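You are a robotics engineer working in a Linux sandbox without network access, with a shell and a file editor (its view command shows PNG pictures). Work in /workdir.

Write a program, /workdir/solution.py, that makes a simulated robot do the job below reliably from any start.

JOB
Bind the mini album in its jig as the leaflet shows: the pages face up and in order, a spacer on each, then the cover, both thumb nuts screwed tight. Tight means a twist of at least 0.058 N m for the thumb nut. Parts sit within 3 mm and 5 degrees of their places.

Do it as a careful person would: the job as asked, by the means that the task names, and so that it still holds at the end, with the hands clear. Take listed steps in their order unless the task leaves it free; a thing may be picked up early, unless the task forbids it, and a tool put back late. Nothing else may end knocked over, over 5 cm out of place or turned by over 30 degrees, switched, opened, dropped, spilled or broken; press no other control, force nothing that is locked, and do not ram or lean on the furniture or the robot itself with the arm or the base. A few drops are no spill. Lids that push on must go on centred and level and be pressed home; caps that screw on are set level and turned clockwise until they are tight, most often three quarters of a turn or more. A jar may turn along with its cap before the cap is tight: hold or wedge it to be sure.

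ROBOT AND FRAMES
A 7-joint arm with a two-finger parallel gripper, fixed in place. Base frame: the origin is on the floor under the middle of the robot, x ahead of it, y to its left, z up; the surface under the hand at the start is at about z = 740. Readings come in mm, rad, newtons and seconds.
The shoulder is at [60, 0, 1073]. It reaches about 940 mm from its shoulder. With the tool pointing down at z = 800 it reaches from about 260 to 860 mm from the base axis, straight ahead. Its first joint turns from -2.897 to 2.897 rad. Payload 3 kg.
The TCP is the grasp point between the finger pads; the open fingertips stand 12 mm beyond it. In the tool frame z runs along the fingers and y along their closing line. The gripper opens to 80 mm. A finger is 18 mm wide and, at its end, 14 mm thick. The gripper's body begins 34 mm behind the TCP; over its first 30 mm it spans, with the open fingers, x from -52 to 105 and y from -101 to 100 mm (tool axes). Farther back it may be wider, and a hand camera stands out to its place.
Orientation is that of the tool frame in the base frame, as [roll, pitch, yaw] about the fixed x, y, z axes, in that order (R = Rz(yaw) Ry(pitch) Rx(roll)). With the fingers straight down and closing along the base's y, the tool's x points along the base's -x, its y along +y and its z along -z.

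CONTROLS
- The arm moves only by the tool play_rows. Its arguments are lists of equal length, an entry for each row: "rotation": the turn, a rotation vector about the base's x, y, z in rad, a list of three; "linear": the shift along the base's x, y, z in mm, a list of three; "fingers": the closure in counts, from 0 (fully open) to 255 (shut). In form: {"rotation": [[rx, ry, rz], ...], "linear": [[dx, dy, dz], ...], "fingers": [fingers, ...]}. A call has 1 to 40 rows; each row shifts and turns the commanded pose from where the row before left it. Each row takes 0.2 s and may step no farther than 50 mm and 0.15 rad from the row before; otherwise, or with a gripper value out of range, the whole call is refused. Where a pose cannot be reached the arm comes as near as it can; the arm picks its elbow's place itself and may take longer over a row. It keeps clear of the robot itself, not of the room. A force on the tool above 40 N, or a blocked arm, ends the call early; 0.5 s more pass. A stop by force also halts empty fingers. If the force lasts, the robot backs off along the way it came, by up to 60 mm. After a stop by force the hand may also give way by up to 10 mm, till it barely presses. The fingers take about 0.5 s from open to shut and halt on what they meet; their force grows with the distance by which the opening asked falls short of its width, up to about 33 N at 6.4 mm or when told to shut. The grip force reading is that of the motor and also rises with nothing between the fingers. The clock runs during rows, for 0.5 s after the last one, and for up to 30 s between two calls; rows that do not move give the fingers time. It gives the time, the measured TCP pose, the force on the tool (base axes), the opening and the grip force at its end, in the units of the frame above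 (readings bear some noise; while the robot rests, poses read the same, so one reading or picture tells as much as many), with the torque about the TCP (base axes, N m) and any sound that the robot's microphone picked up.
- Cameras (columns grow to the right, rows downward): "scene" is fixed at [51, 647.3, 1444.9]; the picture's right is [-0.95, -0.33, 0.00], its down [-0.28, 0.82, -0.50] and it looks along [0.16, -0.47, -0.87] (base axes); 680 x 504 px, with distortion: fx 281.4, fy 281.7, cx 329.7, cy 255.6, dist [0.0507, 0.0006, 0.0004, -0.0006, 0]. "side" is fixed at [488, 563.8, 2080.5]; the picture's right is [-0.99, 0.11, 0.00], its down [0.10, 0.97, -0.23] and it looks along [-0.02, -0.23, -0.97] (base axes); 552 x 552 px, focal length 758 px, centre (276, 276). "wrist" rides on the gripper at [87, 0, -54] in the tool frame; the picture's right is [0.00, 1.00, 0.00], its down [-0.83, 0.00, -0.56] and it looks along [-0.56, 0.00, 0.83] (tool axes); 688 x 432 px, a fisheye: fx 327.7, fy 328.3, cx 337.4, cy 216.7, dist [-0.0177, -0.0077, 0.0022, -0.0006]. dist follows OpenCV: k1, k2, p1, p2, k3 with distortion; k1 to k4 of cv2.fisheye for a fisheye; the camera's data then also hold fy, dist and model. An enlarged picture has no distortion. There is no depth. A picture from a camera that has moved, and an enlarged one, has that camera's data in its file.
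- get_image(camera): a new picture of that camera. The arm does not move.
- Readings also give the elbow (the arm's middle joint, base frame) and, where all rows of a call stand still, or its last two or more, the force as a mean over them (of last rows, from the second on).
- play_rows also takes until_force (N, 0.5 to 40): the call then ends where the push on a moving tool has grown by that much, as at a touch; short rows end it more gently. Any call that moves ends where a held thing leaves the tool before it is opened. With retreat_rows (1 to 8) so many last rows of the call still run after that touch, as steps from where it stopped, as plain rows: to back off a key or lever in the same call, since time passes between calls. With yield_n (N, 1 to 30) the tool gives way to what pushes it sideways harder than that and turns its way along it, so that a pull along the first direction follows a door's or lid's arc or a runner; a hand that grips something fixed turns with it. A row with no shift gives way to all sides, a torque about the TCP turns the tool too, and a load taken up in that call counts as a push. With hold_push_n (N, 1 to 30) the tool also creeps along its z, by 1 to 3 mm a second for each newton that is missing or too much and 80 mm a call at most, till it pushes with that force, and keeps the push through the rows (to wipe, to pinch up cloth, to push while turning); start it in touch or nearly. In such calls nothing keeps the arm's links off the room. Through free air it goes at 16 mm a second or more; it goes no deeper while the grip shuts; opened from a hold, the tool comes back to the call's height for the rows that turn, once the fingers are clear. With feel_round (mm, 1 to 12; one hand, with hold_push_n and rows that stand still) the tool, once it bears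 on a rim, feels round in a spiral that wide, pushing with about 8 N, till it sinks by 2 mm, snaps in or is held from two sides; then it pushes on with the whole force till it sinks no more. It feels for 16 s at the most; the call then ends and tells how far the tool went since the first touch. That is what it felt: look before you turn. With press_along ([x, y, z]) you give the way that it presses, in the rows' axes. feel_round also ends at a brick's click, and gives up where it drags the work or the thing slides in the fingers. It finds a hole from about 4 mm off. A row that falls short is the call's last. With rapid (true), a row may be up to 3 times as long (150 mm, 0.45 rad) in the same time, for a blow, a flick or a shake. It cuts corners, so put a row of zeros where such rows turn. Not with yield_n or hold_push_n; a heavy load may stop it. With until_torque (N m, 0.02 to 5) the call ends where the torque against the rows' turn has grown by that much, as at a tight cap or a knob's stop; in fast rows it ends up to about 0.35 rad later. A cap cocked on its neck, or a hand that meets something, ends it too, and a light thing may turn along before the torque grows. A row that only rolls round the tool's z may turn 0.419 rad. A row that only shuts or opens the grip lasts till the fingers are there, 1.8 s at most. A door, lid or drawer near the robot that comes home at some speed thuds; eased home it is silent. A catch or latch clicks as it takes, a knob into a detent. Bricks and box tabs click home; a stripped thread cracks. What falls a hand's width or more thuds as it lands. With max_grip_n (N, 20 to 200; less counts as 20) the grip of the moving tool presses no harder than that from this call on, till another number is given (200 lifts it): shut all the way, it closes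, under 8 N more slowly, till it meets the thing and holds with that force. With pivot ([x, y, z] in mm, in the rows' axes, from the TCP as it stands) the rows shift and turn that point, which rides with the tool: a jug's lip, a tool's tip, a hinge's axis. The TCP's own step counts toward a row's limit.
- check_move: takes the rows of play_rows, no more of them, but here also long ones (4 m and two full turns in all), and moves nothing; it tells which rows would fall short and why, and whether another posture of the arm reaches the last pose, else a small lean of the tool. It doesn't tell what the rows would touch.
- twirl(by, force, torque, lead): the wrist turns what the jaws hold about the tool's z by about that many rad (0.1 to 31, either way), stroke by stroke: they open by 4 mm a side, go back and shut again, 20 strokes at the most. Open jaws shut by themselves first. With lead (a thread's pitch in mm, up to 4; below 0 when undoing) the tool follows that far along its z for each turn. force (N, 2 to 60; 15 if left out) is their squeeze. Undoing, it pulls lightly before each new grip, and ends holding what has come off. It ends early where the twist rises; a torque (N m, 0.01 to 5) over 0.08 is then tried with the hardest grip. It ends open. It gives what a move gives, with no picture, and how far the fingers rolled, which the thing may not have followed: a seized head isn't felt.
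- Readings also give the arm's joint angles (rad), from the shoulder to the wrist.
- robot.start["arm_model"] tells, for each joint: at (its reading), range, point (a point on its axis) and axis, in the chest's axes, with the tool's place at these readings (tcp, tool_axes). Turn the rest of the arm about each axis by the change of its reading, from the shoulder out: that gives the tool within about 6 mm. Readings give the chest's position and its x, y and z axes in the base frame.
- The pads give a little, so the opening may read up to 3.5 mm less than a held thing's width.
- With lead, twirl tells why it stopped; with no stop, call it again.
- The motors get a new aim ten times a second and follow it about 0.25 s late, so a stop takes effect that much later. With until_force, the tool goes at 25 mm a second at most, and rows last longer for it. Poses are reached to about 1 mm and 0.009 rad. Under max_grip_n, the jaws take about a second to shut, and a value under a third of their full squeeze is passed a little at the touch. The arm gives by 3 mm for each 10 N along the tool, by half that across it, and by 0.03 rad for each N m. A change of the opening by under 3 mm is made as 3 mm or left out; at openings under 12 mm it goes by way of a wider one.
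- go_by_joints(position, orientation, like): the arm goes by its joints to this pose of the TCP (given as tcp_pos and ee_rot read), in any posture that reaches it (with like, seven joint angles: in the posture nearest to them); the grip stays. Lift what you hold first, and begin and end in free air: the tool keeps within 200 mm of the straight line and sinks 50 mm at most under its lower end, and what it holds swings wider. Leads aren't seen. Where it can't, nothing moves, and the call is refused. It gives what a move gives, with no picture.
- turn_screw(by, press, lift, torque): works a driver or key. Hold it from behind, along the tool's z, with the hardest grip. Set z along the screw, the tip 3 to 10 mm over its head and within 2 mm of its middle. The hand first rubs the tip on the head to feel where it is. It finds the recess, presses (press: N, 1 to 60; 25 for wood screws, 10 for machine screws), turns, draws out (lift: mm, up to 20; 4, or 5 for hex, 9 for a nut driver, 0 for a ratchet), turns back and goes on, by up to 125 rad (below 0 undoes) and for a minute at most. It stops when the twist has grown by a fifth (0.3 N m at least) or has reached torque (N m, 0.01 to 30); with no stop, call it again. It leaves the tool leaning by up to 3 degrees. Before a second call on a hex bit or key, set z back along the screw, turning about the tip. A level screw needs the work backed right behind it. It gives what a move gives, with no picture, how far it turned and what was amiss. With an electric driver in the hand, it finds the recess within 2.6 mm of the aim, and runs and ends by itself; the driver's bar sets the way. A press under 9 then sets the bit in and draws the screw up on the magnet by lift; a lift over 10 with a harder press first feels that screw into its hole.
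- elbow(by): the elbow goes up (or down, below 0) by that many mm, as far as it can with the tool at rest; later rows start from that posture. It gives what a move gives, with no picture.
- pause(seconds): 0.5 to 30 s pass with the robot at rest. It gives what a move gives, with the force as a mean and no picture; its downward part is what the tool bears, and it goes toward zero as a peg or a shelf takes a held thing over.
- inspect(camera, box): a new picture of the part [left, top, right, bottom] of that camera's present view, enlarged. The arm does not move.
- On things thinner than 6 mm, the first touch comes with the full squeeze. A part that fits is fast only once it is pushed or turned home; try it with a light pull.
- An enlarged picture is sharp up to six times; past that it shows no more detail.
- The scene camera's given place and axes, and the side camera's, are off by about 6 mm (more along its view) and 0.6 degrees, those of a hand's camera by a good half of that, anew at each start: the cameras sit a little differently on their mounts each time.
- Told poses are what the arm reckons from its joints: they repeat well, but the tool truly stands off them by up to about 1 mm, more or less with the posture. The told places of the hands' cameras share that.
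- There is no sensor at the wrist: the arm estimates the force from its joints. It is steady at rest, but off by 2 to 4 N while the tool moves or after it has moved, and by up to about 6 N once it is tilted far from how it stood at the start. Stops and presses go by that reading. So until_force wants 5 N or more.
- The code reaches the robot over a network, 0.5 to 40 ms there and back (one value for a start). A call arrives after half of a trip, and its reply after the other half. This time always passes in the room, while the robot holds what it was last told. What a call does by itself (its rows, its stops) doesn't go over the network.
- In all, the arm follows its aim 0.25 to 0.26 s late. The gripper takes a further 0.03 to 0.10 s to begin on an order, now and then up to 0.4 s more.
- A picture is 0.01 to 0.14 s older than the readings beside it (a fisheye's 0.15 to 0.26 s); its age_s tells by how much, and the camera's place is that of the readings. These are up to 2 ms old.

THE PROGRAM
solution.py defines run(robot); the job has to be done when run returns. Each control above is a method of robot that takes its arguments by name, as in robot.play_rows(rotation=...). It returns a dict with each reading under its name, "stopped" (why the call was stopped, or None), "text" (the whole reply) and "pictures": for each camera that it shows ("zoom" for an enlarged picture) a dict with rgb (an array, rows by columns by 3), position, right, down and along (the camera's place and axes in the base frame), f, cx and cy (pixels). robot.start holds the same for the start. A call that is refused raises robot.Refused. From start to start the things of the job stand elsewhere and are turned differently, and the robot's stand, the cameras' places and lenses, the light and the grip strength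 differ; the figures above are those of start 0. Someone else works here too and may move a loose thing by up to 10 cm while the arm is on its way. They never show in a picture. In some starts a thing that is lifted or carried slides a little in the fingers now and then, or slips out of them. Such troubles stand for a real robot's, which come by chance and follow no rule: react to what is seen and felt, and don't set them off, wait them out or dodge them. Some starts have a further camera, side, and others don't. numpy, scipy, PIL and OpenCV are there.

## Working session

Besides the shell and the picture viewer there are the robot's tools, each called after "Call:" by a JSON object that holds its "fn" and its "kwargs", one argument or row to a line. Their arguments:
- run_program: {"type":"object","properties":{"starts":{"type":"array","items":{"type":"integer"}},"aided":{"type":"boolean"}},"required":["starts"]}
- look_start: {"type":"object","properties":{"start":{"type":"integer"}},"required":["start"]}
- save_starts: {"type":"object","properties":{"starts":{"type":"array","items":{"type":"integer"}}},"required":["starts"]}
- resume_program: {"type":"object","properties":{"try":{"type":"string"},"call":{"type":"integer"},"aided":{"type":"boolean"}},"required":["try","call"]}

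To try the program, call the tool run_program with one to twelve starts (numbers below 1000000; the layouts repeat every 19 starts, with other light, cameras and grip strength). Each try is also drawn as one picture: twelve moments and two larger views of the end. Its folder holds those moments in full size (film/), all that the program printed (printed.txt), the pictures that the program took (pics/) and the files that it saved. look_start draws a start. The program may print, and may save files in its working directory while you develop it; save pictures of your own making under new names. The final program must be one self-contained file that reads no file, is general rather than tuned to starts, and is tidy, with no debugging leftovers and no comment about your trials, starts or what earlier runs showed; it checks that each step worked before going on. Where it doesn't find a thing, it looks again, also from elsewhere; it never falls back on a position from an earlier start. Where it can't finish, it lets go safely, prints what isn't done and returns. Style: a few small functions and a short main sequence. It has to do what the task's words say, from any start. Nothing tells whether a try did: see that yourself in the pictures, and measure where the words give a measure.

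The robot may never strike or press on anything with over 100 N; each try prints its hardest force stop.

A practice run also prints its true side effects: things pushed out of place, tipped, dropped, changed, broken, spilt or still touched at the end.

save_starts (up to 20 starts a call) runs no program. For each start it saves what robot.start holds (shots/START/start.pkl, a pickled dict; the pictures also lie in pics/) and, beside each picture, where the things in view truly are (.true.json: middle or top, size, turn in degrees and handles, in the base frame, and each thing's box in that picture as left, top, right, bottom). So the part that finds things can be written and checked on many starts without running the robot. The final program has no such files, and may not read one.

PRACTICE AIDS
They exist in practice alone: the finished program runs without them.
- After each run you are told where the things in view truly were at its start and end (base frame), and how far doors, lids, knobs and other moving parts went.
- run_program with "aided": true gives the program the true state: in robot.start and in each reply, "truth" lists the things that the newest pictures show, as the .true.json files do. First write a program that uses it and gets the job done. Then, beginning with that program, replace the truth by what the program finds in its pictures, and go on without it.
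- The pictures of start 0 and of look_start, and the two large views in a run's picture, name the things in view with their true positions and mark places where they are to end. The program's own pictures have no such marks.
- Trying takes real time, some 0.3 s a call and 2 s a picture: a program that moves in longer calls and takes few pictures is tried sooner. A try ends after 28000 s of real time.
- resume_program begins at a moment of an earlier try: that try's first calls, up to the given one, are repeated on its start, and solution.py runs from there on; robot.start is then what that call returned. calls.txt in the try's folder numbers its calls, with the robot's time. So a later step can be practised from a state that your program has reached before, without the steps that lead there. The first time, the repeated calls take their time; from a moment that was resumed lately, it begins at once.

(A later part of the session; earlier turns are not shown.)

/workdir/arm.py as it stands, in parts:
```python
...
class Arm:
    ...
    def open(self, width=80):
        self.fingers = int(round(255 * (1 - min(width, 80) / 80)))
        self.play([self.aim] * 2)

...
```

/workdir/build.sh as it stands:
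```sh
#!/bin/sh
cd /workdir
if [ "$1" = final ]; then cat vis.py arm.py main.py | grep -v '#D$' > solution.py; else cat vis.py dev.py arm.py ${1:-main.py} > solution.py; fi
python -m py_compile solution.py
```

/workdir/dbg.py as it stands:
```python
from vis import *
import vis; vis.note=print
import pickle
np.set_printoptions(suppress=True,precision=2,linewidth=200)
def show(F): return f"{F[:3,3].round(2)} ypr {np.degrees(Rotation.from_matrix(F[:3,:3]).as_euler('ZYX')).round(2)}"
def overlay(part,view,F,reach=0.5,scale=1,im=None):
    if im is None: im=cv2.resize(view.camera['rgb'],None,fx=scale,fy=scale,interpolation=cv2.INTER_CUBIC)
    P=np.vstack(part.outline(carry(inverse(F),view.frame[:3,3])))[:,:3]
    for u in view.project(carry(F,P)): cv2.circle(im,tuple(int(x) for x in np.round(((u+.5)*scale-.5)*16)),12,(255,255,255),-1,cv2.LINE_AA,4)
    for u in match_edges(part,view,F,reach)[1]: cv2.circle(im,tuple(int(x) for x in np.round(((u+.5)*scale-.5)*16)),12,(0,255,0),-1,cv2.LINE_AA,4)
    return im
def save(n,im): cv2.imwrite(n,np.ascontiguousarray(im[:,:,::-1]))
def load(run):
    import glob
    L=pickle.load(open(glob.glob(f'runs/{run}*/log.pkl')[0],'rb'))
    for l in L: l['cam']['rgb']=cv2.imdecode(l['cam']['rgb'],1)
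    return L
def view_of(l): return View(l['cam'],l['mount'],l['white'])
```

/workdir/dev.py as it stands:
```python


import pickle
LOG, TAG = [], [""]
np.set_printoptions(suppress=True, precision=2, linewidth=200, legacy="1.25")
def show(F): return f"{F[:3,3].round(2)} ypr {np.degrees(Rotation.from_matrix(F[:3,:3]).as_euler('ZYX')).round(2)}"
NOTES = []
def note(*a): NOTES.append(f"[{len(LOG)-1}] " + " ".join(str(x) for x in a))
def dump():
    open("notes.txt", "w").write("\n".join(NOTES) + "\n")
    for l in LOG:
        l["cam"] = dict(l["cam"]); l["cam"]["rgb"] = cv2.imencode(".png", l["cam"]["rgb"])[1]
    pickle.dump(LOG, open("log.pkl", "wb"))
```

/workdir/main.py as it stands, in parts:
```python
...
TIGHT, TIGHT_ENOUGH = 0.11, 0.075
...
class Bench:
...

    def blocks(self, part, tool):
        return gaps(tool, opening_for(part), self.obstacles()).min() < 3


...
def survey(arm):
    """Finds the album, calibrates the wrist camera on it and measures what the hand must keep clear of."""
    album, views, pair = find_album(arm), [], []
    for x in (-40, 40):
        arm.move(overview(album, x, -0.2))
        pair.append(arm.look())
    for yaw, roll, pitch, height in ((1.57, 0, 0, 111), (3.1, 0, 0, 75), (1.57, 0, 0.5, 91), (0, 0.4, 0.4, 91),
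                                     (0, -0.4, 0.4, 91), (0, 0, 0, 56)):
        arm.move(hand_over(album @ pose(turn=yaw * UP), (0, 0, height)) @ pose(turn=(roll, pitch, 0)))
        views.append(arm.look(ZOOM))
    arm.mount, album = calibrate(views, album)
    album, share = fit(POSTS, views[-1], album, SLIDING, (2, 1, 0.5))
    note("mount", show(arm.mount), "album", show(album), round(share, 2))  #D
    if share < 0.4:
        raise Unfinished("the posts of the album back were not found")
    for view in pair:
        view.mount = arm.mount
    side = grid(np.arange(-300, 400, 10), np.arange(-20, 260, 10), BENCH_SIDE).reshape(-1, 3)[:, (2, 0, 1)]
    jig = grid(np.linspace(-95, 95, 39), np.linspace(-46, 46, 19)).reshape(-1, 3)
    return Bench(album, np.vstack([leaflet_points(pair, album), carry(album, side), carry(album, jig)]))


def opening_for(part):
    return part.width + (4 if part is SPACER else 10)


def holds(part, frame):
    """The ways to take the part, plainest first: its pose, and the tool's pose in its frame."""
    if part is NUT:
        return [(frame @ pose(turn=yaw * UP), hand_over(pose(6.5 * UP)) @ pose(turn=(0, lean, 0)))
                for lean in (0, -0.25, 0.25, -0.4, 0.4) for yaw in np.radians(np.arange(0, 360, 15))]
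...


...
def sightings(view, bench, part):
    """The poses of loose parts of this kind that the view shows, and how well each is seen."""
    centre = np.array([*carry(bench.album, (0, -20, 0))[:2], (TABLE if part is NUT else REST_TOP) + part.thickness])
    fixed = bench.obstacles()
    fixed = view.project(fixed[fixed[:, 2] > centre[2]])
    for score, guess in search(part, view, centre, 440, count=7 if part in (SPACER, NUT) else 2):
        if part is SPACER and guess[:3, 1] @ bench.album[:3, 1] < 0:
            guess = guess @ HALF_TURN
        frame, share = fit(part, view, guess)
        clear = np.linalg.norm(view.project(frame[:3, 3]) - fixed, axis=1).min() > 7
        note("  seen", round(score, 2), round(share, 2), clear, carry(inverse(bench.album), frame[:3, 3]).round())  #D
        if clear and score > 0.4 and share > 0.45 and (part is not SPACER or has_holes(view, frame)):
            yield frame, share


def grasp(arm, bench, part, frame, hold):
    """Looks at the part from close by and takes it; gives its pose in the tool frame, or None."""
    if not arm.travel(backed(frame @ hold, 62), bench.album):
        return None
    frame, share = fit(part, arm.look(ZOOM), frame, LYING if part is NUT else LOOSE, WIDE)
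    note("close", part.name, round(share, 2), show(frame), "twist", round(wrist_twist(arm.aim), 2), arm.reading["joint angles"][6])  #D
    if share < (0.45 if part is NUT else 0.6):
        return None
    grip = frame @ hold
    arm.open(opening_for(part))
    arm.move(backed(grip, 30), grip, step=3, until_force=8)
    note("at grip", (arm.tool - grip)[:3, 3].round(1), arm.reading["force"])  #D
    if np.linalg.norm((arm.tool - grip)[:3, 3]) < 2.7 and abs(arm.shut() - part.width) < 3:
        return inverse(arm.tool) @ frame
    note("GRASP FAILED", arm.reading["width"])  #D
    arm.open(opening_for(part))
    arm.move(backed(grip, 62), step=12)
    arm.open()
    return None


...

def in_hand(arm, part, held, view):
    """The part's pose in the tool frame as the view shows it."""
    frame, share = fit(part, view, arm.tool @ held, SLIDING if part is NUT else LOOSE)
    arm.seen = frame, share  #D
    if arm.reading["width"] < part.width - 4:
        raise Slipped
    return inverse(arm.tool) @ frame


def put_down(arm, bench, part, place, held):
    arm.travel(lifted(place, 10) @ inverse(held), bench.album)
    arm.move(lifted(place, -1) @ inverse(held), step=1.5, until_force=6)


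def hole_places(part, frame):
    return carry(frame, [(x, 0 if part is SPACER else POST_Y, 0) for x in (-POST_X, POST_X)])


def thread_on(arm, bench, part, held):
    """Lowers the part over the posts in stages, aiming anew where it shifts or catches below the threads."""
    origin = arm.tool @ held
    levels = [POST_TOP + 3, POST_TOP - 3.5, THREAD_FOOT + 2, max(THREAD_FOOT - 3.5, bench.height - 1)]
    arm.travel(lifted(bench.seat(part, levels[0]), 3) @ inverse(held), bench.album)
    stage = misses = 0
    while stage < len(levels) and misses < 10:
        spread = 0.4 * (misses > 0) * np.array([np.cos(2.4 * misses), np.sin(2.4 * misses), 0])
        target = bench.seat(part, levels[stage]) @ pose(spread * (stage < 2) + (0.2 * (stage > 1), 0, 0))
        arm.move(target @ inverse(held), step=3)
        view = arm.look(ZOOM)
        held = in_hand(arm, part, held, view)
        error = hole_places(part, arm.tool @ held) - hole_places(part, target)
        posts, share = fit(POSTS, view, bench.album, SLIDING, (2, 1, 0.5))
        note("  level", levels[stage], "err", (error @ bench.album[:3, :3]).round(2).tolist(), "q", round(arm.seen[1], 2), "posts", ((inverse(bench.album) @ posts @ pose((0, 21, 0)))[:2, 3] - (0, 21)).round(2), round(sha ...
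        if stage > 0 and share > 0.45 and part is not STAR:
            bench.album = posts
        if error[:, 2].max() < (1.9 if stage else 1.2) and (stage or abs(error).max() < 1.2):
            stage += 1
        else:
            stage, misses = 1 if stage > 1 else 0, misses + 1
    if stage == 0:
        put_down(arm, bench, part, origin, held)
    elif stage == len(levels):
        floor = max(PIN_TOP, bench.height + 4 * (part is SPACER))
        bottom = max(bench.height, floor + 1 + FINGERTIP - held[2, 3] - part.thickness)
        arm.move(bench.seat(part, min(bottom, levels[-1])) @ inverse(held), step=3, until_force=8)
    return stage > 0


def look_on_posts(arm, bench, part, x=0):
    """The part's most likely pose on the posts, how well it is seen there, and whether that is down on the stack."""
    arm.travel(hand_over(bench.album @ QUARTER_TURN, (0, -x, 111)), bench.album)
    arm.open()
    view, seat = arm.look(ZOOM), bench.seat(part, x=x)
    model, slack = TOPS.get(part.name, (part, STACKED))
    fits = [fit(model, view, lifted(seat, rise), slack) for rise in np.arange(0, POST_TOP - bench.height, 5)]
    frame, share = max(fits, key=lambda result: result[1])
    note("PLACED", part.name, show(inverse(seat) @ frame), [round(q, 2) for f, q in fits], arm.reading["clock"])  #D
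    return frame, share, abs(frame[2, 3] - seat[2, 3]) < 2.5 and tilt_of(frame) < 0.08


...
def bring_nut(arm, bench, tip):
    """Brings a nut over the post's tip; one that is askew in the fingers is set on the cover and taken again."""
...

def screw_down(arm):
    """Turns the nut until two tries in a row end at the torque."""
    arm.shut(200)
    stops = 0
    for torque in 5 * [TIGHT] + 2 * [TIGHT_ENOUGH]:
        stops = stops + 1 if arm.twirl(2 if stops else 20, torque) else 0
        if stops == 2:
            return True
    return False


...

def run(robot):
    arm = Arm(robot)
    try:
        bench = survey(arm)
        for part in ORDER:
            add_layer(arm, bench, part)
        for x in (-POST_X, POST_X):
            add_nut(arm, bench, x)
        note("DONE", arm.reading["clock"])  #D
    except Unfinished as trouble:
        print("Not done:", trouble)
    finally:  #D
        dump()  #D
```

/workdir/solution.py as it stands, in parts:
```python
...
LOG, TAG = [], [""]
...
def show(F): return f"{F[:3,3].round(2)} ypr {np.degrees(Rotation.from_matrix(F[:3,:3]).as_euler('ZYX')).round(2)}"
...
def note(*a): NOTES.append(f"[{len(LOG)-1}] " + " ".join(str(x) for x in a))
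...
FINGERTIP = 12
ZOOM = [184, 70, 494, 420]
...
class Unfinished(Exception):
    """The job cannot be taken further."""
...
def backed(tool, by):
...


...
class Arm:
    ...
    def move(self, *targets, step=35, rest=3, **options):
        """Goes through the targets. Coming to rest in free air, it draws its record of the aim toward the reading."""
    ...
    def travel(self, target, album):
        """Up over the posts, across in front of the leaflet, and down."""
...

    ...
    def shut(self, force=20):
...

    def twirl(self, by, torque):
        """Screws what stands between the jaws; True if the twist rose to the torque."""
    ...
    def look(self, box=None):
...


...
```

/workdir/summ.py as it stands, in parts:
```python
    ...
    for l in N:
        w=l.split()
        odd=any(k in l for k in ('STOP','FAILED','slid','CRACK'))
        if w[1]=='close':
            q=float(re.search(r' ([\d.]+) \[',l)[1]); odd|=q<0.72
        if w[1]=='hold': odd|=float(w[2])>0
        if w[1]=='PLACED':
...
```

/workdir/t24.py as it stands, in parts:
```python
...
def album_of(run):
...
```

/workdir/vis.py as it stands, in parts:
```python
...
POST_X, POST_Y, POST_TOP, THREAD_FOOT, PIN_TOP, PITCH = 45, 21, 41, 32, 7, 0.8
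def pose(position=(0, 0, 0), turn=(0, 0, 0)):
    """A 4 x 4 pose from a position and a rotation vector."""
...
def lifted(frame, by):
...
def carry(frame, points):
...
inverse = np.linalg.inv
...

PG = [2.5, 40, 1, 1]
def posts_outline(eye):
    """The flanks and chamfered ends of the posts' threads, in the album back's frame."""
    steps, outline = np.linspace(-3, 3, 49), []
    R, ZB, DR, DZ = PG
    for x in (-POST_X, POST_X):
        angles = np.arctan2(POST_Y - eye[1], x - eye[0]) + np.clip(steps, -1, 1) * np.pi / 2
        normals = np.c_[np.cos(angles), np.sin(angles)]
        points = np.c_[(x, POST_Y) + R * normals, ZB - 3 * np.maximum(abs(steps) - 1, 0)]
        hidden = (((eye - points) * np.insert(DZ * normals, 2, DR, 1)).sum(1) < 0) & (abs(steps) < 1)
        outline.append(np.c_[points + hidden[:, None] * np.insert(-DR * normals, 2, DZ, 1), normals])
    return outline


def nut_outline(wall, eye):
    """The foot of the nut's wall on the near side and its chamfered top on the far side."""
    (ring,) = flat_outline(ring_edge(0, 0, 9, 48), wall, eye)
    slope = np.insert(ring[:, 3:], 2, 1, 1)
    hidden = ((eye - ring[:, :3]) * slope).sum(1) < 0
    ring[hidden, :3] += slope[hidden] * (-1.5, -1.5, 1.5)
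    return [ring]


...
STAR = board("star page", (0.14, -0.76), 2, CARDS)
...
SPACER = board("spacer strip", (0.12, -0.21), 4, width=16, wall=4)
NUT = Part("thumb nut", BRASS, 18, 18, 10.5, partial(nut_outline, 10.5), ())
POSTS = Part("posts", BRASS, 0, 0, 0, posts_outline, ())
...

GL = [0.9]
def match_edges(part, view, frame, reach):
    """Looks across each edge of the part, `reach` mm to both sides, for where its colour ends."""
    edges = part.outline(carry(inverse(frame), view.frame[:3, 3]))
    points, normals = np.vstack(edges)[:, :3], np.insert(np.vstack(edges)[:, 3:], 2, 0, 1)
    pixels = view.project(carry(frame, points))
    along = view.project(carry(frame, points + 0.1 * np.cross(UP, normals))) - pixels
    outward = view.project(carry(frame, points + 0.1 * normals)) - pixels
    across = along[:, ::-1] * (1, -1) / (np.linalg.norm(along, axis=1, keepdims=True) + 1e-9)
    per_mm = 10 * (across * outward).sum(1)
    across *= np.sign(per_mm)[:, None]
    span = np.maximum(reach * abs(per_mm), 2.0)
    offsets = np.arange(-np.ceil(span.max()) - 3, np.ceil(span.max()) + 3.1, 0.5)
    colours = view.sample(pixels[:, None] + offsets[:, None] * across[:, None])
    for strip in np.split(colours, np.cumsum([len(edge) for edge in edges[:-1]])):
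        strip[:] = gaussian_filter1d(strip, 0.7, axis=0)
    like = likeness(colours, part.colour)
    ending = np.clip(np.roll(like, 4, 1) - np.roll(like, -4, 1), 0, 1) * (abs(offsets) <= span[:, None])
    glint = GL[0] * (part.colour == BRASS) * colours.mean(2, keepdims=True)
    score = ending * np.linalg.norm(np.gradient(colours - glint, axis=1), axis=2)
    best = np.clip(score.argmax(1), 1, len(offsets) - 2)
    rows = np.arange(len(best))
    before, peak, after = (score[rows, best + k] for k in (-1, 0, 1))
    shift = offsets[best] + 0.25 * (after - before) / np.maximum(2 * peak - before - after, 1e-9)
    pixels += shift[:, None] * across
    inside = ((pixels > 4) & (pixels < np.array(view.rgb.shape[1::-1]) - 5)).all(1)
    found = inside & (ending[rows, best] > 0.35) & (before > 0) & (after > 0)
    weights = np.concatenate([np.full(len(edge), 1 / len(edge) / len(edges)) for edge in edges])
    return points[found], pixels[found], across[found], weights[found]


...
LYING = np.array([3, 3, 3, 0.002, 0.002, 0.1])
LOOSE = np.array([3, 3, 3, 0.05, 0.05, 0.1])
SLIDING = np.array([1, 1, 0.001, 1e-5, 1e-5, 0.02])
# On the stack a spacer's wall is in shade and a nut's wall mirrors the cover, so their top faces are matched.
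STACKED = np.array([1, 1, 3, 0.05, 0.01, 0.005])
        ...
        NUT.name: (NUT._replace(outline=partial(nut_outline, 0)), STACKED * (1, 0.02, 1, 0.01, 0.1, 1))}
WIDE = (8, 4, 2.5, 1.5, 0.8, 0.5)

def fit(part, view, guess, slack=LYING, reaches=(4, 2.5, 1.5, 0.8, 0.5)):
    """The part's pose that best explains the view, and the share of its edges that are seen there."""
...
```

```bash
cd /workdir && cat > t35.py <<'E'
from dbg import *
from t24 import album_of
import re,sys,vis
vis.PG[:]=(2.5,39.8,1.0,1.7)
def off(A,f): return (carry(inverse(A)@f,[(0,21,41)])[0]-(0,21,41)).round(1).tolist()
for run,n in (('019_start47',34),('019_start46',45)):
    L=load(run); A=album_of(run); N=open(f'runs/{run}/notes.txt').read()
    for k,what in re.findall(r'\[(\d+)\] +(level [\d.]+|PLACED \w+)',N):
        k=int(k)
        if k>n: break
        if what=='level 44': continue
        v=view_of(L[k]); a=fit(POSTS,v,A,SLIDING,(2,1,.5)); b=fit(POSTS,v,A,np.array([1,1,1,1e-5,1e-5,.02]),(2,1,.5))
        print(k,what,L[k]['tag'][:6],off(A,a[0])[:2],round(a[1],2),'|',off(A,b[0]),round(b[1],2))
E
python t35.py
```

```text
12 level 37.5 heart  [0.9, 0.8] 0.52 | [0.1, 0.6, 1.0] 0.67
13 level 34 heart  [1.1, 0.6] 0.79 | [0.2, 0.4, 1.1] 0.96
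14 level 28.5 heart  [1.4, 1.0] 0.87 | [0.6, 0.8, 0.9] 1.0
15 PLACED heart heart  [0.7, 0.6] 0.88 | [0.9, 0.5, 0.8] 1.0
19 level 37.5 spacer [2.2, 0.9] 0.36 | [1.4, 0.9, 1.1] 0.51
20 level 34 spacer [3.1, 0.7] 0.46 | [0.9, 0.8, 1.7] 0.52
21 level 28.5 spacer [1.1, 1.1] 0.84 | [0.7, 1.2, 0.3] 0.87
22 level 37.5 spacer [2.1, 0.9] 0.42 | [1.5, 0.9, 0.8] 0.58
23 level 34 spacer [1.6, 0.9] 0.55 | [0.6, 1.0, 1.2] 0.76
24 level 28.5 spacer [1.1, 1.0] 0.73 | [0.5, 1.0, 0.5] 0.85
25 level 37.5 spacer [1.8, 0.4] 0.34 | [0.9, 0.5, 1.2] 0.52
26 level 34 spacer [1.8, 0.9] 0.53 | [0.7, 1.0, 1.4] 0.72
27 level 28.5 spacer [1.1, 1.1] 0.67 | [0.6, 1.1, 0.7] 0.85
28 level 37.5 spacer [2.0, 0.6] 0.34 | [1.3, 0.8, 1.0] 0.5
29 level 34 spacer [2.0, 1.1] 0.52 | [0.9, 1.1, 1.4] 0.76
30 level 28.5 spacer [1.0, 1.0] 0.8 | [0.7, 1.0, 0.2] 0.82
31 level 37.5 spacer [2.2, 1.1] 0.47 | [1.6, 1.1, 0.8] 0.57
32 level 34 spacer [1.5, 0.9] 0.48 | [0.6, 0.9, 1.1] 0.68
33 level 28.5 spacer [3.4, 1.1] 0.66 | [0.9, 1.0, 2.8] 0.85
34 PLACED spacer spacer [1.1, 1.1] 0.88 | [0.9, 1.0, 0.9] 1.0
12 level 37.5 heart  [0.3, 0.2] 0.59 | [0.1, 0.2, 0.2] 0.59
13 level 34 heart  [0.1, -0.2] 0.9 | [0.1, -0.2, 0.0] 0.9
14 level 28.5 heart  [-0.0, -0.2] 0.99 | [0.2, -0.1, -0.2] 0.99
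15 PLACED heart heart  [0.4, -0.8] 1.0 | [0.4, -0.8, -0.0] 1.0
19 level 37.5 spacer [0.5, -0.3] 0.38 | [0.3, -0.4, 0.2] 0.38
20 level 34 spacer [0.1, -0.3] 0.7 | [0.1, -0.3, -0.1] 0.69
21 level 28.5 spacer [-0.1, -0.4] 0.93 | [-0.1, -0.4, 0.1] 0.94
22 PLACED spacer spacer [0.6, -0.5] 1.0 | [0.6, -0.3, -0.3] 1.0
26 level 37.5 star p [0.5, -0.1] 0.28 | [0.3, -0.2, 0.3] 0.28
27 level 34 star p [0.3, -0.4] 0.26 | [-0.0, 0.0, 0.6] 0.2
28 level 28.5 star p [-0.5, -0.1] 0.2 | [0.9, 0.2, -0.5] 0.21
29 PLACED star star p [0.1, -0.8] 1.0 | [0.1, -0.8, -0.0] 1.0
33 level 37.5 spacer [0.2, -0.1] 0.34 | [-0.0, -0.2, 0.2] 0.34
34 level 34 spacer [0.1, -0.2] 0.58 | [-0.1, -0.2, 0.2] 0.58
35 level 28.5 spacer [-0.7, -0.1] 0.66 | [-0.3, -0.1, -0.6] 0.76
36 level 37.5 spacer [-0.3, -0.1] 0.35 | [-0.4, -0.0, 0.1] 0.34
37 level 34 spacer [-0.2, -0.3] 0.63 | [-0.4, -0.3, 0.2] 0.6
38 level 28.5 spacer [-0.0, -0.0] 1.0 | [-0.2, -0.0, 0.1] 1.0
39 PLACED spacer spacer [0.6, -0.2] 1.0 | [0.6, -0.1, -0.1] 1.0
43 level 37.5 leaf p [0.4, -0.1] 0.57 | [0.5, -0.0, -0.1] 0.56
44 level 34 leaf p [0.2, -0.0] 0.94 | [0.3, -0.0, -0.1] 0.94
45 level 28.5 leaf p [0.3, 0.0] 1.0 | [0.5, 0.1, -0.2] 1.0
```

```bash
cd /workdir && python - <<'E'
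v=open('vis.py').read()
old=v[v.index("PG = [2.5"):v.index("def nut_outline")]
new='''def posts_outline(eye):
    """The flanks and tapered ends of the posts' threads, in the album back's frame."""
    steps, outline = np.linspace(-3, 3, 49), []
    for x in (-POST_X, POST_X):
        angles = np.arctan2(POST_Y - eye[1], x - eye[0]) + np.clip(steps, -1, 1) * np.pi / 2
        normals = np.c_[np.cos(angles), np.sin(angles)]
        points = np.c_[(x, POST_Y) + 2.5 * normals, POST_TOP - 1.2 - 3 * np.maximum(abs(steps) - 1, 0)]
        hidden = (((eye - points) * np.insert(normals, 2, 1 / 1.7, 1)).sum(1) < 0) & (abs(steps) < 1)
        outline.append(np.c_[points + hidden[:, None] * np.insert(-normals, 2, 1.7, 1), normals])
    return outline


'''
v=v.replace(old,new).replace("GL = [0.9]\n","").replace("GL[0] * (part","0.9 * (part")
v=v.replace("SLIDING = np.array([1, 1, 0.001, 1e-5, 1e-5, 0.02])\n","""SHIFTED = np.array([1, 1, 1, 1e-5, 1e-5, 0.02])
STANDING = np.array([3, 3, 0.3, 1e-5, 1e-5, 0.02])
""")
open('vis.py','w').write(v)

m=open('main.py').read()
m=m.replace("fit(POSTS, views[-1], album, SLIDING, (2, 1, 0.5))","fit(POSTS, views[-1], album, SHIFTED, NARROW)")
m=m.replace('''    def blocks(self''','''    def find_posts(self, view, enough):
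        """The album back has play in its jig, so its pose is renewed where a view shows enough of the posts."""
        frame, share = fit(POSTS, view, self.album, SHIFTED, NARROW)
        note("  posts", (carry(inverse(self.album) @ frame, (0, 21, 41)) - (0, 21, 41)).round(2), round(share, 2))  #D
        if share > enough:
            self.album = frame

    def blocks(self''')
m=m.replace("""        frame, share = fit(part, view, guess)
        clear =""","""        frame, share = fit(part, view, guess, STANDING if part is NUT else LYING)
        clear =""")
m=m.replace("score > 0.4 and share > 0.45 and","score > 0.4 and share > 0.4 and")
m=m.replace("if not arm.travel(backed(frame @ hold, 62), bench.album):","if not arm.travel(frame @ hold @ pose((8, 0, -62)), bench.album):")
m=m.replace("frame, LYING if part is NUT else LOOSE, WIDE)","frame, STANDING if part is NUT else LOOSE, WIDE)")
m=m.replace("if share < (0.45 if part is NUT else 0.6):","if share < (0.3 if part is NUT else 0.55):")
m=m.replace("abs(arm.shut() - part.width) < 3:","abs(arm.shut(200 if part in (SPACER, NUT) else 20) - part.width) < 3.5:")
old=m[m.index("def in_hand"):m.index("def put_down")]
new='''def in_hand(arm, part, held, view):
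    """The part's pose in the tool frame as the view shows it; a big slide needs clear evidence."""
    if arm.reading["width"] < part.width - 4:
        raise Slipped
    slack = STANDING if part is NUT else LOOSE
    (near, near_share), (far, far_share) = (fit(part, view, arm.tool @ held, slack, reaches) for reaches in (NARROW, WIDE))
    arm.seen = (far, far_share) if far_share > near_share + 0.1 else (near, near_share)  #D
    if far_share > near_share + 0.1: note("FAR", round(near_share, 2), round(far_share, 2), show(inverse(near) @ far))  #D
    return inverse(arm.tool) @ (far if far_share > near_share + 0.1 else near)


'''
m=m.replace(old,new)
old=m[m.index("def thread_on"):m.index("def look_on_posts")]
new='''def spiral(count):
    """Sideways offsets that spread out evenly from nothing."""
    return pose(0.45 * np.sqrt(count) * np.array([np.cos(2.4 * count), np.sin(2.4 * count), 0]))


def thread_on(arm, bench, part, held):
    """Lowers the part over the posts in stages, going back one where it catches; False if it had to be put back."""
    origin = arm.tool @ held
    levels = [POST_TOP + 3, POST_TOP - 3.5, THREAD_FOOT + 2, max(THREAD_FOOT - 3.5, bench.height - 1)]
    arm.travel(lifted(bench.seat(part, levels[0]), 3) @ inverse(held), bench.album)
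    stage, misses = 0, [0] * len(levels)
    while stage < len(levels) and sum(misses) < 14:
        target = bench.seat(part, levels[stage]) @ spiral(misses[1] if stage < 2 else 0)
        arm.move(target @ inverse(held), step=3)
        view = arm.look(ZOOM)
        held = in_hand(arm, part, held, view)
        error = hole_places(part, arm.tool @ held) - hole_places(part, target)
        if stage == 2 and part is not STAR:
            bench.find_posts(view, 0.5)
        note("  level", levels[stage], "err", (error @ bench.album[:3, :3]).round(2).tolist(), "q", round(arm.seen[1], 2), "off", (hole_places(part, inverse(bench.album) @ arm.tool @ held)[:, :2] - [(-45, 21), (45, 21)]).round(2).tolist(), "F", arm.reading["force"][2], "held", held[:3, 3].round(1), arm.reading["width"])  #D
        if error[:, 2].max() < 1.9 if stage else abs(error).max() < 1.3:
            stage += 1
        else:
            misses[stage] += 1
            stage = max(stage - 1, 0)
    if stage == 0:
        put_down(arm, bench, part, origin, held)
    elif stage == len(levels):
        floor = max(PIN_TOP, bench.height + 4 * (part is SPACER))
        bottom = max(bench.height, floor + 1 + FINGERTIP - held[2, 3] - part.thickness)
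        arm.move(bench.seat(part, min(bottom, levels[-1])) @ inverse(held), step=3, until_force=8)
    return stage > 0


'''
m=m.replace(old,new)
m=m.replace("""    view, seat = arm.look(ZOOM), bench.seat(part, x=x)
""","""    view = arm.look(ZOOM)
    if part is not NUT:
        bench.find_posts(view, 0.75)
    seat = bench.seat(part, x=x)
""")
old=m[m.index("def screw_down"):m.index("def run(")]
new='''def set_on_tip(arm, bench, tip, held):
    """Lowers the nut at one spot after another until it sinks over the post's tip."""
    for count in range(20):
        grip = lifted(tip @ spiral(count), -3.5) @ inverse(held)
        arm.move(lifted(grip, 6), step=3, rest=1)
        arm.move(grip, step=1.5)
        note("on tip", ((arm.tool - grip)[:3, 3] @ tip[:3, :3]).round(1), arm.reading["force"], spiral(count)[:2, 3].round(1))  #D
        if (arm.tool - grip)[2, 3] < 1.5:
            return
    put_down(arm, bench, NUT, bench.album @ pose((0, -8, bench.height + NUT.thickness)), held)
    raise Unfinished("a thumb nut does not go on its post")


def screw_down(arm):
    """Turns the nut until two tries in a row end at the torque."""
    arm.shut(200)
    stops = 0
    for torque in 5 * [TIGHT] + 2 * [TIGHT_ENOUGH]:
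        stops = stops + 1 if arm.twirl(2 if stops else 20, torque) else 0
        if stops == 2:
            return True
    return False


def add_nut(arm, bench, x):
    TAG[0] = f"nut {x}"  #D
    tight, standing = False, None
    for _ in range(5):
        with suppress(Slipped):
            if standing is None:
                tip = bench.seat(NUT, POST_TOP, x)
                set_on_tip(arm, bench, tip, bring_nut(arm, bench, tip))
            else:
                grip = standing @ holds(NUT, standing)[0][1]
                arm.travel(lifted(grip, 20), bench.album)
                arm.open(opening_for(NUT))
                arm.move(grip, step=3)
            tight = screw_down(arm)
        arm.open(opening_for(NUT))
        frame, share, seated = look_on_posts(arm, bench, NUT, x)
        standing = frame if share > 0.4 else None
        if tight and seated and share > 0.4:
            return
    raise Unfinished("a thumb nut is not screwed down tight")


'''
m=m.replace(old,new)
open('main.py','w').write(m)
v=open('vis.py').read()
v=v.replace("WIDE = (8, 4, 2.5, 1.5, 0.8, 0.5)","NARROW, WIDE = (2, 1.2, 0.8, 0.5), (8, 4, 2.5, 1.5, 0.8, 0.5)")
open('vis.py','w').write(v)
E
./build.sh; grep -n SLIDING solution.py; sed -i "s/'STOP','FAILED','slid','CRACK'/'STOP','FAILED','CRACK','FAR'/" summ.py
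python - <<'E'
s=open('/workdir/summ.py').read()
s=s.replace("if w[1]=='hold': odd|=float(w[2])>0","if w[1]=='hold': odd|=float(w[2])>0 and 'slid' not in N[N.index(l)+1]\n        if w[1]=='on': odd|=float(l.split(']')[1].split()[-1])>1.0\n        if w[1]=='posts': odd|=max(abs(float(x)) for x in l.split('[')[2].split(']')[0].split())>1.3")
open('/workdir/summ.py','w').write(s)
E
```

```text
(no output)
```

Call:
{"fn": "run_program", "kwargs": {
  "starts": [41,42,45,47,48,49,50]
}}

```text
start 41: the program ran to its end; ended at 687 s after 333 calls; force stops 0; side effects: none; picture: runs/020_start41/film.png
truly, at the start (base frame, mm): heart page middle [-13.0, 483.0, 755.0], turned 13.0 degrees; spacer strip middle [180.0, 317.0, 754.0], turned -17.0 degrees; star page middle [411.0, 399.0, 755.0], turned -12.0 degrees; spacer strip middle [190.0, 350.0, 754.0], turned -17.0 degrees; leaf page middle [4.0, 395.0, 755.0], turned 10.0 degrees; spacer strip middle [200.0, 382.0, 754.0], turned -17.0 degrees; butterfly page middle [439.0, 577.0, 755.0], turned -6.0 degrees; spacer strip middle [210.0, 415.0, 754.0], turned -17.0 degrees; flower page middle [-30.0, 572.0, 755.0], turned 9.0 degrees; spacer strip middle [219.0, 448.0, 754.0], turned -17.0 degrees; album cover middle [425.0, 488.0, 753.0], turned -8.0 degrees; thumb nut middle [106.0, 447.0, 746.0], turned 7.0 degrees; thumb nut middle [230.0, 586.0, 746.0], turned -69.0 degrees; page rest middle [-13.0, 483.0, 746.0], turned 11.0 degrees; spacer rest middle [200.0, 382.0, 746.0], turned -17.0 degrees; album back middle [213.0, 528.0, 778.0], turned 0.0 degrees
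truly, at the end (base frame, mm): heart page middle [214.0, 528.0, 762.0], turned 0.0 degrees; spacer strip middle [213.0, 549.0, 763.0], turned 0.0 degrees; star page middle [214.0, 528.0, 768.0], turned 0.0 degrees; spacer strip middle [214.0, 549.0, 769.0], turned 0.0 degrees; leaf page middle [214.0, 528.0, 774.0], turned 0.0 degrees; spacer strip middle [213.0, 549.0, 775.0], turned 0.0 degrees; butterfly page middle [214.0, 528.0, 780.0], turned 1.0 degrees; spacer strip middle [214.0, 549.0, 781.0], turned 0.0 degrees; flower page middle [214.0, 528.0, 786.0], turned 0.0 degrees; spacer strip middle [214.0, 549.0, 787.0], turned 0.0 degrees; album cover middle [214.0, 528.0, 790.0], turned 0.0 degrees; thumb nut middle [169.0, 549.0, 797.0], turned -111.0 degrees; thumb nut middle [230.0, 586.0, 746.0], turned -69.0 degrees; album back middle [214.0, 528.0, 778.0], turned 0.0 degrees; page rest middle [425.0, 488.0, 746.0], turned -9.0 degrees; spacer rest middle [200.0, 382.0, 746.0], turned -17.0 degrees
Not done: no thumb nut could be found and taken

start 42: the program ran to its end; ended at 821 s after 314 calls; force stops 0; side effects: none; picture: runs/020_start42/film.png
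truly, at the start (base frame, mm): heart page middle [333.0, 427.0, 755.0], turned -39.0 degrees; spacer strip middle [375.0, 146.0, 754.0], turned -26.0 degrees; star page middle [584.0, 44.0, 755.0], turned -57.0 degrees; spacer strip middle [390.0, 177.0, 754.0], turned -26.0 degrees; leaf page middle [275.0, 359.0, 755.0], turned -42.0 degrees; spacer strip middle [405.0, 207.0, 754.0], turned -26.0 degrees; butterfly page middle [729.0, 151.0, 755.0], turned -51.0 degrees; spacer strip middle [420.0, 238.0, 754.0], turned -26.0 degrees; flower page middle [392.0, 495.0, 755.0], turned -43.0 degrees; spacer strip middle [435.0, 268.0, 754.0], turned -26.0 degrees; album cover middle [656.0, 98.0, 753.0], turned -53.0 degrees; thumb nut middle [656.0, 275.0, 746.0], turned -68.0 degrees; thumb nut middle [500.0, 120.0, 746.0], turned 55.0 degrees; page rest middle [656.0, 98.0, 746.0], turned -54.0 degrees; spacer rest middle [405.0, 207.0, 746.0], turned -26.0 degrees; album back middle [524.0, 293.0, 778.0], turned -45.0 degrees
truly, at the end (base frame, mm): heart page middle [523.0, 293.0, 762.0], turned -45.0 degrees; spacer strip middle [538.0, 308.0, 763.0], turned -45.0 degrees; star page middle [523.0, 293.0, 768.0], turned -45.0 degrees; spacer strip middle [538.0, 308.0, 781.0], turned -45.0 degrees; leaf page middle [523.0, 293.0, 774.0], turned -45.0 degrees; spacer strip middle [538.0, 308.0, 769.0], turned -45.0 degrees; butterfly page middle [523.0, 293.0, 780.0], turned -45.0 degrees; spacer strip middle [538.0, 308.0, 775.0], turned -45.0 degrees; flower page middle [524.0, 293.0, 785.0], turned -45.0 degrees; spacer strip middle [538.0, 308.0, 786.0], turned -45.0 degrees; album cover middle [524.0, 293.0, 790.0], turned -45.0 degrees; thumb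 nut middle [570.0, 276.0, 797.0], turned 137.0 degrees; thumb nut middle [507.0, 340.0, 797.0], turned -37.0 degrees; album back middle [524.0, 293.0, 778.0], turned -45.0 degrees; spacer rest middle [405.0, 207.0, 746.0], turned -26.0 degrees; page rest middle [656.0, 98.0, 746.0], turned -54.0 degrees

start 45: the program ran to its end; ended at 860 s after 346 calls; force stops 0; side effects: none; picture: runs/020_start45/film.png
truly, at the start (base frame, mm): heart page middle [223.0, 452.0, 755.0], turned -40.0 degrees; spacer strip middle [306.0, 208.0, 754.0], turned -28.0 degrees; star page middle [464.0, 85.0, 755.0], turned -48.0 degrees; spacer strip middle [322.0, 238.0, 754.0], turned -28.0 degrees; leaf page middle [164.0, 385.0, 755.0], turned -43.0 degrees; spacer strip middle [338.0, 268.0, 754.0], turned -28.0 degrees; butterfly page middle [592.0, 211.0, 755.0], turned -42.0 degrees; spacer strip middle [354.0, 298.0, 754.0], turned -28.0 degrees; flower page middle [283.0, 519.0, 755.0], turned -44.0 degrees; spacer strip middle [370.0, 328.0, 754.0], turned -28.0 degrees; album cover middle [528.0, 148.0, 753.0], turned -44.0 degrees; thumb nut middle [500.0, 436.0, 746.0], turned 55.0 degrees; thumb nut middle [642.0, 118.0, 746.0], turned 124.0 degrees; page rest middle [223.0, 452.0, 746.0], turned -42.0 degrees; spacer rest middle [338.0, 268.0, 746.0], turned -28.0 degrees; album back middle [453.0, 364.0, 778.0], turned -45.0 degrees
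truly, at the end (base frame, mm): heart page middle [453.0, 364.0, 762.0], turned -45.0 degrees; spacer strip middle [467.0, 379.0, 763.0], turned -45.0 degrees; star page middle [453.0, 364.0, 768.0], turned -45.0 degrees; spacer strip middle [467.0, 379.0, 781.0], turned -45.0 degrees; leaf page middle [453.0, 364.0, 774.0], turned -45.0 degrees; spacer strip middle [468.0, 379.0, 769.0], turned -45.0 degrees; butterfly page middle [453.0, 364.0, 780.0], turned -45.0 degrees; spacer strip middle [468.0, 379.0, 775.0], turned -45.0 degrees; flower page middle [452.0, 364.0, 785.0], turned -45.0 degrees; spacer strip middle [467.0, 379.0, 786.0], turned -45.0 degrees; album cover middle [452.0, 364.0, 790.0], turned -45.0 degrees; thumb nut middle [436.0, 411.0, 797.0], turned -100.0 degrees; thumb nut middle [500.0, 347.0, 797.0], turned 56.0 degrees; album back middle [453.0, 364.0, 778.0], turned -45.0 degrees; spacer rest middle [338.0, 268.0, 746.0], turned -28.0 degrees; page rest middle [528.0, 148.0, 746.0], turned -45.0 degrees

start 47: the program ran to its end; ended at 850 s after 332 calls; force stops 0; side effects: none; picture: runs/020_start47/film.png
truly, at the start (base frame, mm): heart page middle [355.0, -269.0, 755.0], turned -121.0 degrees; spacer strip middle [127.0, -330.0, 754.0], turned -146.0 degrees; star page middle [-30.0, -481.0, 755.0], turned -141.0 degrees; spacer strip middle [146.0, -358.0, 754.0], turned -146.0 degrees; leaf page middle [279.0, -220.0, 755.0], turned -124.0 degrees; spacer strip middle [166.0, -386.0, 754.0], turned -146.0 degrees; butterfly page middle [92.0, -614.0, 755.0], turned -135.0 degrees; spacer strip middle [185.0, -414.0, 754.0], turned -146.0 degrees; flower page middle [430.0, -317.0, 755.0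], turned -125.0 degrees; spacer strip middle [204.0, -443.0, 754.0], turned -146.0 degrees; album cover middle [31.0, -548.0, 753.0], turned -137.0 degrees; thumb nut middle [277.0, -560.0, 746.0], turned -158.0 degrees; thumb nut middle [229.0, -668.0, 746.0], turned 22.0 degrees; page rest middle [355.0, -269.0, 746.0], turned -123.0 degrees; album back middle [258.0, -489.0, 778.0], turned -135.0 degrees; spacer rest middle [166.0, -386.0, 746.0], turned -146.0 degrees
truly, at the end (base frame, mm): heart page middle [258.0, -489.0, 762.0], turned -135.0 degrees; spacer strip middle [272.0, -503.0, 763.0], turned -135.0 degrees; star page middle [257.0, -489.0, 768.0], turned -135.0 degrees; spacer strip middle [272.0, -503.0, 769.0], turned -135.0 degrees; leaf page middle [258.0, -489.0, 774.0], turned -135.0 degrees; spacer strip middle [272.0, -503.0, 775.0], turned -135.0 degrees; butterfly page middle [258.0, -489.0, 780.0], turned -135.0 degrees; spacer strip middle [272.0, -503.0, 781.0], turned -135.0 degrees; flower page middle [257.0, -489.0, 786.0], turned -135.0 degrees; spacer strip middle [272.0, -503.0, 787.0], turned -135.0 degrees; album cover middle [257.0, -489.0, 790.0], turned -135.0 degrees; thumb nut middle [304.0, -471.0, 797.0], turned 91.0 degrees; thumb nut middle [241.0, -535.0, 797.0], turned -116.0 degrees; album back middle [258.0, -488.0, 778.0], turned -135.0 degrees; spacer rest middle [166.0, -386.0, 746.0], turned -145.0 degrees; page rest middle [31.0, -548.0, 746.0], turned -138.0 degrees

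start 48: the program ran to its end; ended at 867 s after 364 calls; force stops 1, the hardest at 57 N; side effects: none; picture: runs/020_start48/film.png
truly, at the start (base frame, mm): heart page middle [444.0, 59.0, 755.0], turned -93.0 degrees; spacer strip middle [298.0, -128.0, 754.0], turned -93.0 degrees; star page middle [369.0, -379.0, 755.0], turned -90.0 degrees; spacer strip middle [332.0, -130.0, 754.0], turned -93.0 degrees; leaf page middle [354.0, 67.0, 755.0], turned -96.0 degrees; spacer strip middle [366.0, -132.0, 754.0], turned -93.0 degrees; butterfly page middle [548.0, -371.0, 755.0], turned -84.0 degrees; spacer strip middle [400.0, -134.0, 754.0], turned -93.0 degrees; flower page middle [533.0, 51.0, 755.0], turned -97.0 degrees; spacer strip middle [434.0, -136.0, 754.0], turned -93.0 degrees; album cover middle [458.0, -375.0, 753.0], turned -86.0 degrees; thumb nut middle [680.0, 111.0, 746.0], turned -61.0 degrees; thumb nut middle [620.0, -68.0, 746.0], turned 85.0 degrees; page rest middle [444.0, 59.0, 746.0], turned -95.0 degrees; album back middle [528.0, -163.0, 778.0], turned -90.0 degrees; spacer rest middle [366.0, -132.0, 746.0], turned -93.0 degrees
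truly, at the end (base frame, mm): heart page middle [528.0, -162.0, 762.0], turned -90.0 degrees; spacer strip middle [549.0, -163.0, 775.0], turned -90.0 degrees; star page middle [528.0, -162.0, 768.0], turned -90.0 degrees; spacer strip middle [549.0, -162.0, 781.0], turned -90.0 degrees; leaf page middle [528.0, -163.0, 774.0], turned -90.0 degrees; spacer strip middle [549.0, -162.0, 787.0], turned -90.0 degrees; butterfly page middle [528.0, -162.0, 780.0], turned -90.0 degrees; spacer strip middle [549.0, -162.0, 763.0], turned -90.0 degrees; flower page middle [528.0, -163.0, 786.0], turned -90.0 degrees; spacer strip middle [549.0, -162.0, 769.0], turned -90.0 degrees; album cover middle [528.0, -162.0, 790.0], turned -90.0 degrees; thumb nut middle [549.0, -208.0, 797.0], turned -112.0 degrees; thumb nut middle [549.0, -118.0, 797.0], turned -23.0 degrees; album back middle [528.0, -163.0, 778.0], turned -90.0 degrees; spacer rest middle [366.0, -132.0, 746.0], turned -93.0 degrees; page rest middle [458.0, -375.0, 746.0], turned -87.0 degrees

start 49: the program ran to its end; ended at 831 s after 330 calls; force stops 0; side effects: none; picture: runs/020_start49/film.png
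truly, at the start (base frame, mm): heart page middle [408.0, 21.0, 755.0], turned -81.0 degrees; spacer strip middle [313.0, -175.0, 754.0], turned -82.0 degrees; star page middle [320.0, -450.0, 755.0], turned -87.0 degrees; spacer strip middle [347.0, -170.0, 754.0], turned -82.0 degrees; leaf page middle [319.0, 10.0, 755.0], turned -84.0 degrees; spacer strip middle [380.0, -166.0, 754.0], turned -82.0 degrees; butterfly page middle [499.0, -430.0, 755.0], turned -81.0 degrees; spacer strip middle [414.0, -161.0, 754.0], turned -82.0 degrees; flower page middle [497.0, 31.0, 755.0], turned -85.0 degrees; spacer strip middle [448.0, -157.0, 754.0], turned -82.0 degrees; album cover middle [410.0, -440.0, 753.0], turned -83.0 degrees; thumb nut middle [617.0, -266.0, 746.0], turned 136.0 degrees; thumb nut middle [461.0, -276.0, 746.0], turned -70.0 degrees; page rest middle [408.0, 21.0, 746.0], turned -83.0 degrees; spacer rest middle [380.0, -166.0, 746.0], turned -82.0 degrees; album back middle [528.0, -213.0, 778.0], turned -90.0 degrees
truly, at the end (base frame, mm): heart page middle [528.0, -213.0, 762.0], turned -90.0 degrees; spacer strip middle [549.0, -213.0, 763.0], turned -90.0 degrees; star page middle [528.0, -213.0, 768.0], turned -90.0 degrees; spacer strip middle [549.0, -213.0, 775.0], turned -90.0 degrees; leaf page middle [528.0, -213.0, 774.0], turned -90.0 degrees; spacer strip middle [549.0, -213.0, 781.0], turned -90.0 degrees; butterfly page middle [528.0, -213.0, 780.0], turned -90.0 degrees; spacer strip middle [549.0, -213.0, 769.0], turned -90.0 degrees; flower page middle [528.0, -213.0, 786.0], turned -90.0 degrees; spacer strip middle [549.0, -213.0, 787.0], turned -90.0 degrees; album cover middle [528.0, -213.0, 790.0], turned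 -90.0 degrees; thumb nut middle [549.0, -168.0, 798.0], turned 55.0 degrees; thumb nut middle [549.0, -258.0, 797.0], turned 160.0 degrees; album back middle [528.0, -213.0, 778.0], turned -90.0 degrees; spacer rest middle [380.0, -166.0, 746.0], turned -82.0 degrees; page rest middle [410.0, -440.0, 746.0], turned -84.0 degrees

start 50: the program ran to its end; ended at 808 s after 411 calls; force stops 0; side effects: none; picture: runs/020_start50/film.png
truly, at the start (base frame, mm): heart page middle [244.0, 491.0, 755.0], turned -43.0 degrees; spacer strip middle [359.0, 151.0, 754.0], turned -22.0 degrees; star page middle [495.0, 59.0, 755.0], turned -47.0 degrees; spacer strip middle [371.0, 183.0, 754.0], turned -22.0 degrees; leaf page middle [180.0, 427.0, 755.0], turned -46.0 degrees; spacer strip middle [384.0, 214.0, 754.0], turned -22.0 degrees; butterfly page middle [620.0, 188.0, 755.0], turned -41.0 degrees; spacer strip middle [396.0, 246.0, 754.0], turned -22.0 degrees; flower page middle [307.0, 555.0, 755.0], turned -47.0 degrees; spacer strip middle [409.0, 278.0, 754.0], turned -22.0 degrees; album cover middle [558.0, 124.0, 753.0], turned -43.0 degrees; thumb nut middle [486.0, 470.0, 746.0], turned -115.0 degrees; thumb nut middle [711.0, 389.0, 746.0], turned -80.0 degrees; spacer rest middle [384.0, 214.0, 746.0], turned -22.0 degrees; album back middle [453.0, 364.0, 778.0], turned -45.0 degrees; page rest middle [558.0, 124.0, 746.0], turned -44.0 degrees
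truly, at the end (base frame, mm): heart page middle [453.0, 364.0, 762.0], turned -45.0 degrees; spacer strip middle [468.0, 379.0, 769.0], turned -45.0 degrees; star page middle [454.0, 364.0, 768.0], turned -45.0 degrees; spacer strip middle [468.0, 379.0, 787.0], turned -45.0 degrees; leaf page middle [454.0, 364.0, 774.0], turned -45.0 degrees; spacer strip middle [468.0, 379.0, 781.0], turned -45.0 degrees; butterfly page middle [454.0, 364.0, 780.0], turned -45.0 degrees; spacer strip middle [468.0, 379.0, 775.0], turned -45.0 degrees; flower page middle [453.0, 364.0, 786.0], turned -45.0 degrees; spacer strip middle [468.0, 379.0, 763.0], turned -45.0 degrees; album cover middle [453.0, 364.0, 790.0], turned -45.0 degrees; thumb nut middle [436.0, 411.0, 797.0], turned 112.0 degrees; thumb nut middle [775.0, 410.0, 746.0], turned -92.0 degrees; leaflet middle [562.0, 595.0, 873.0], turned -47.0 degrees; album back middle [454.0, 364.0, 778.0], turned -45.0 degrees; page rest middle [558.0, 124.0, 746.0], turned -44.0 degrees
Not done: no thumb nut could be found and taken
```

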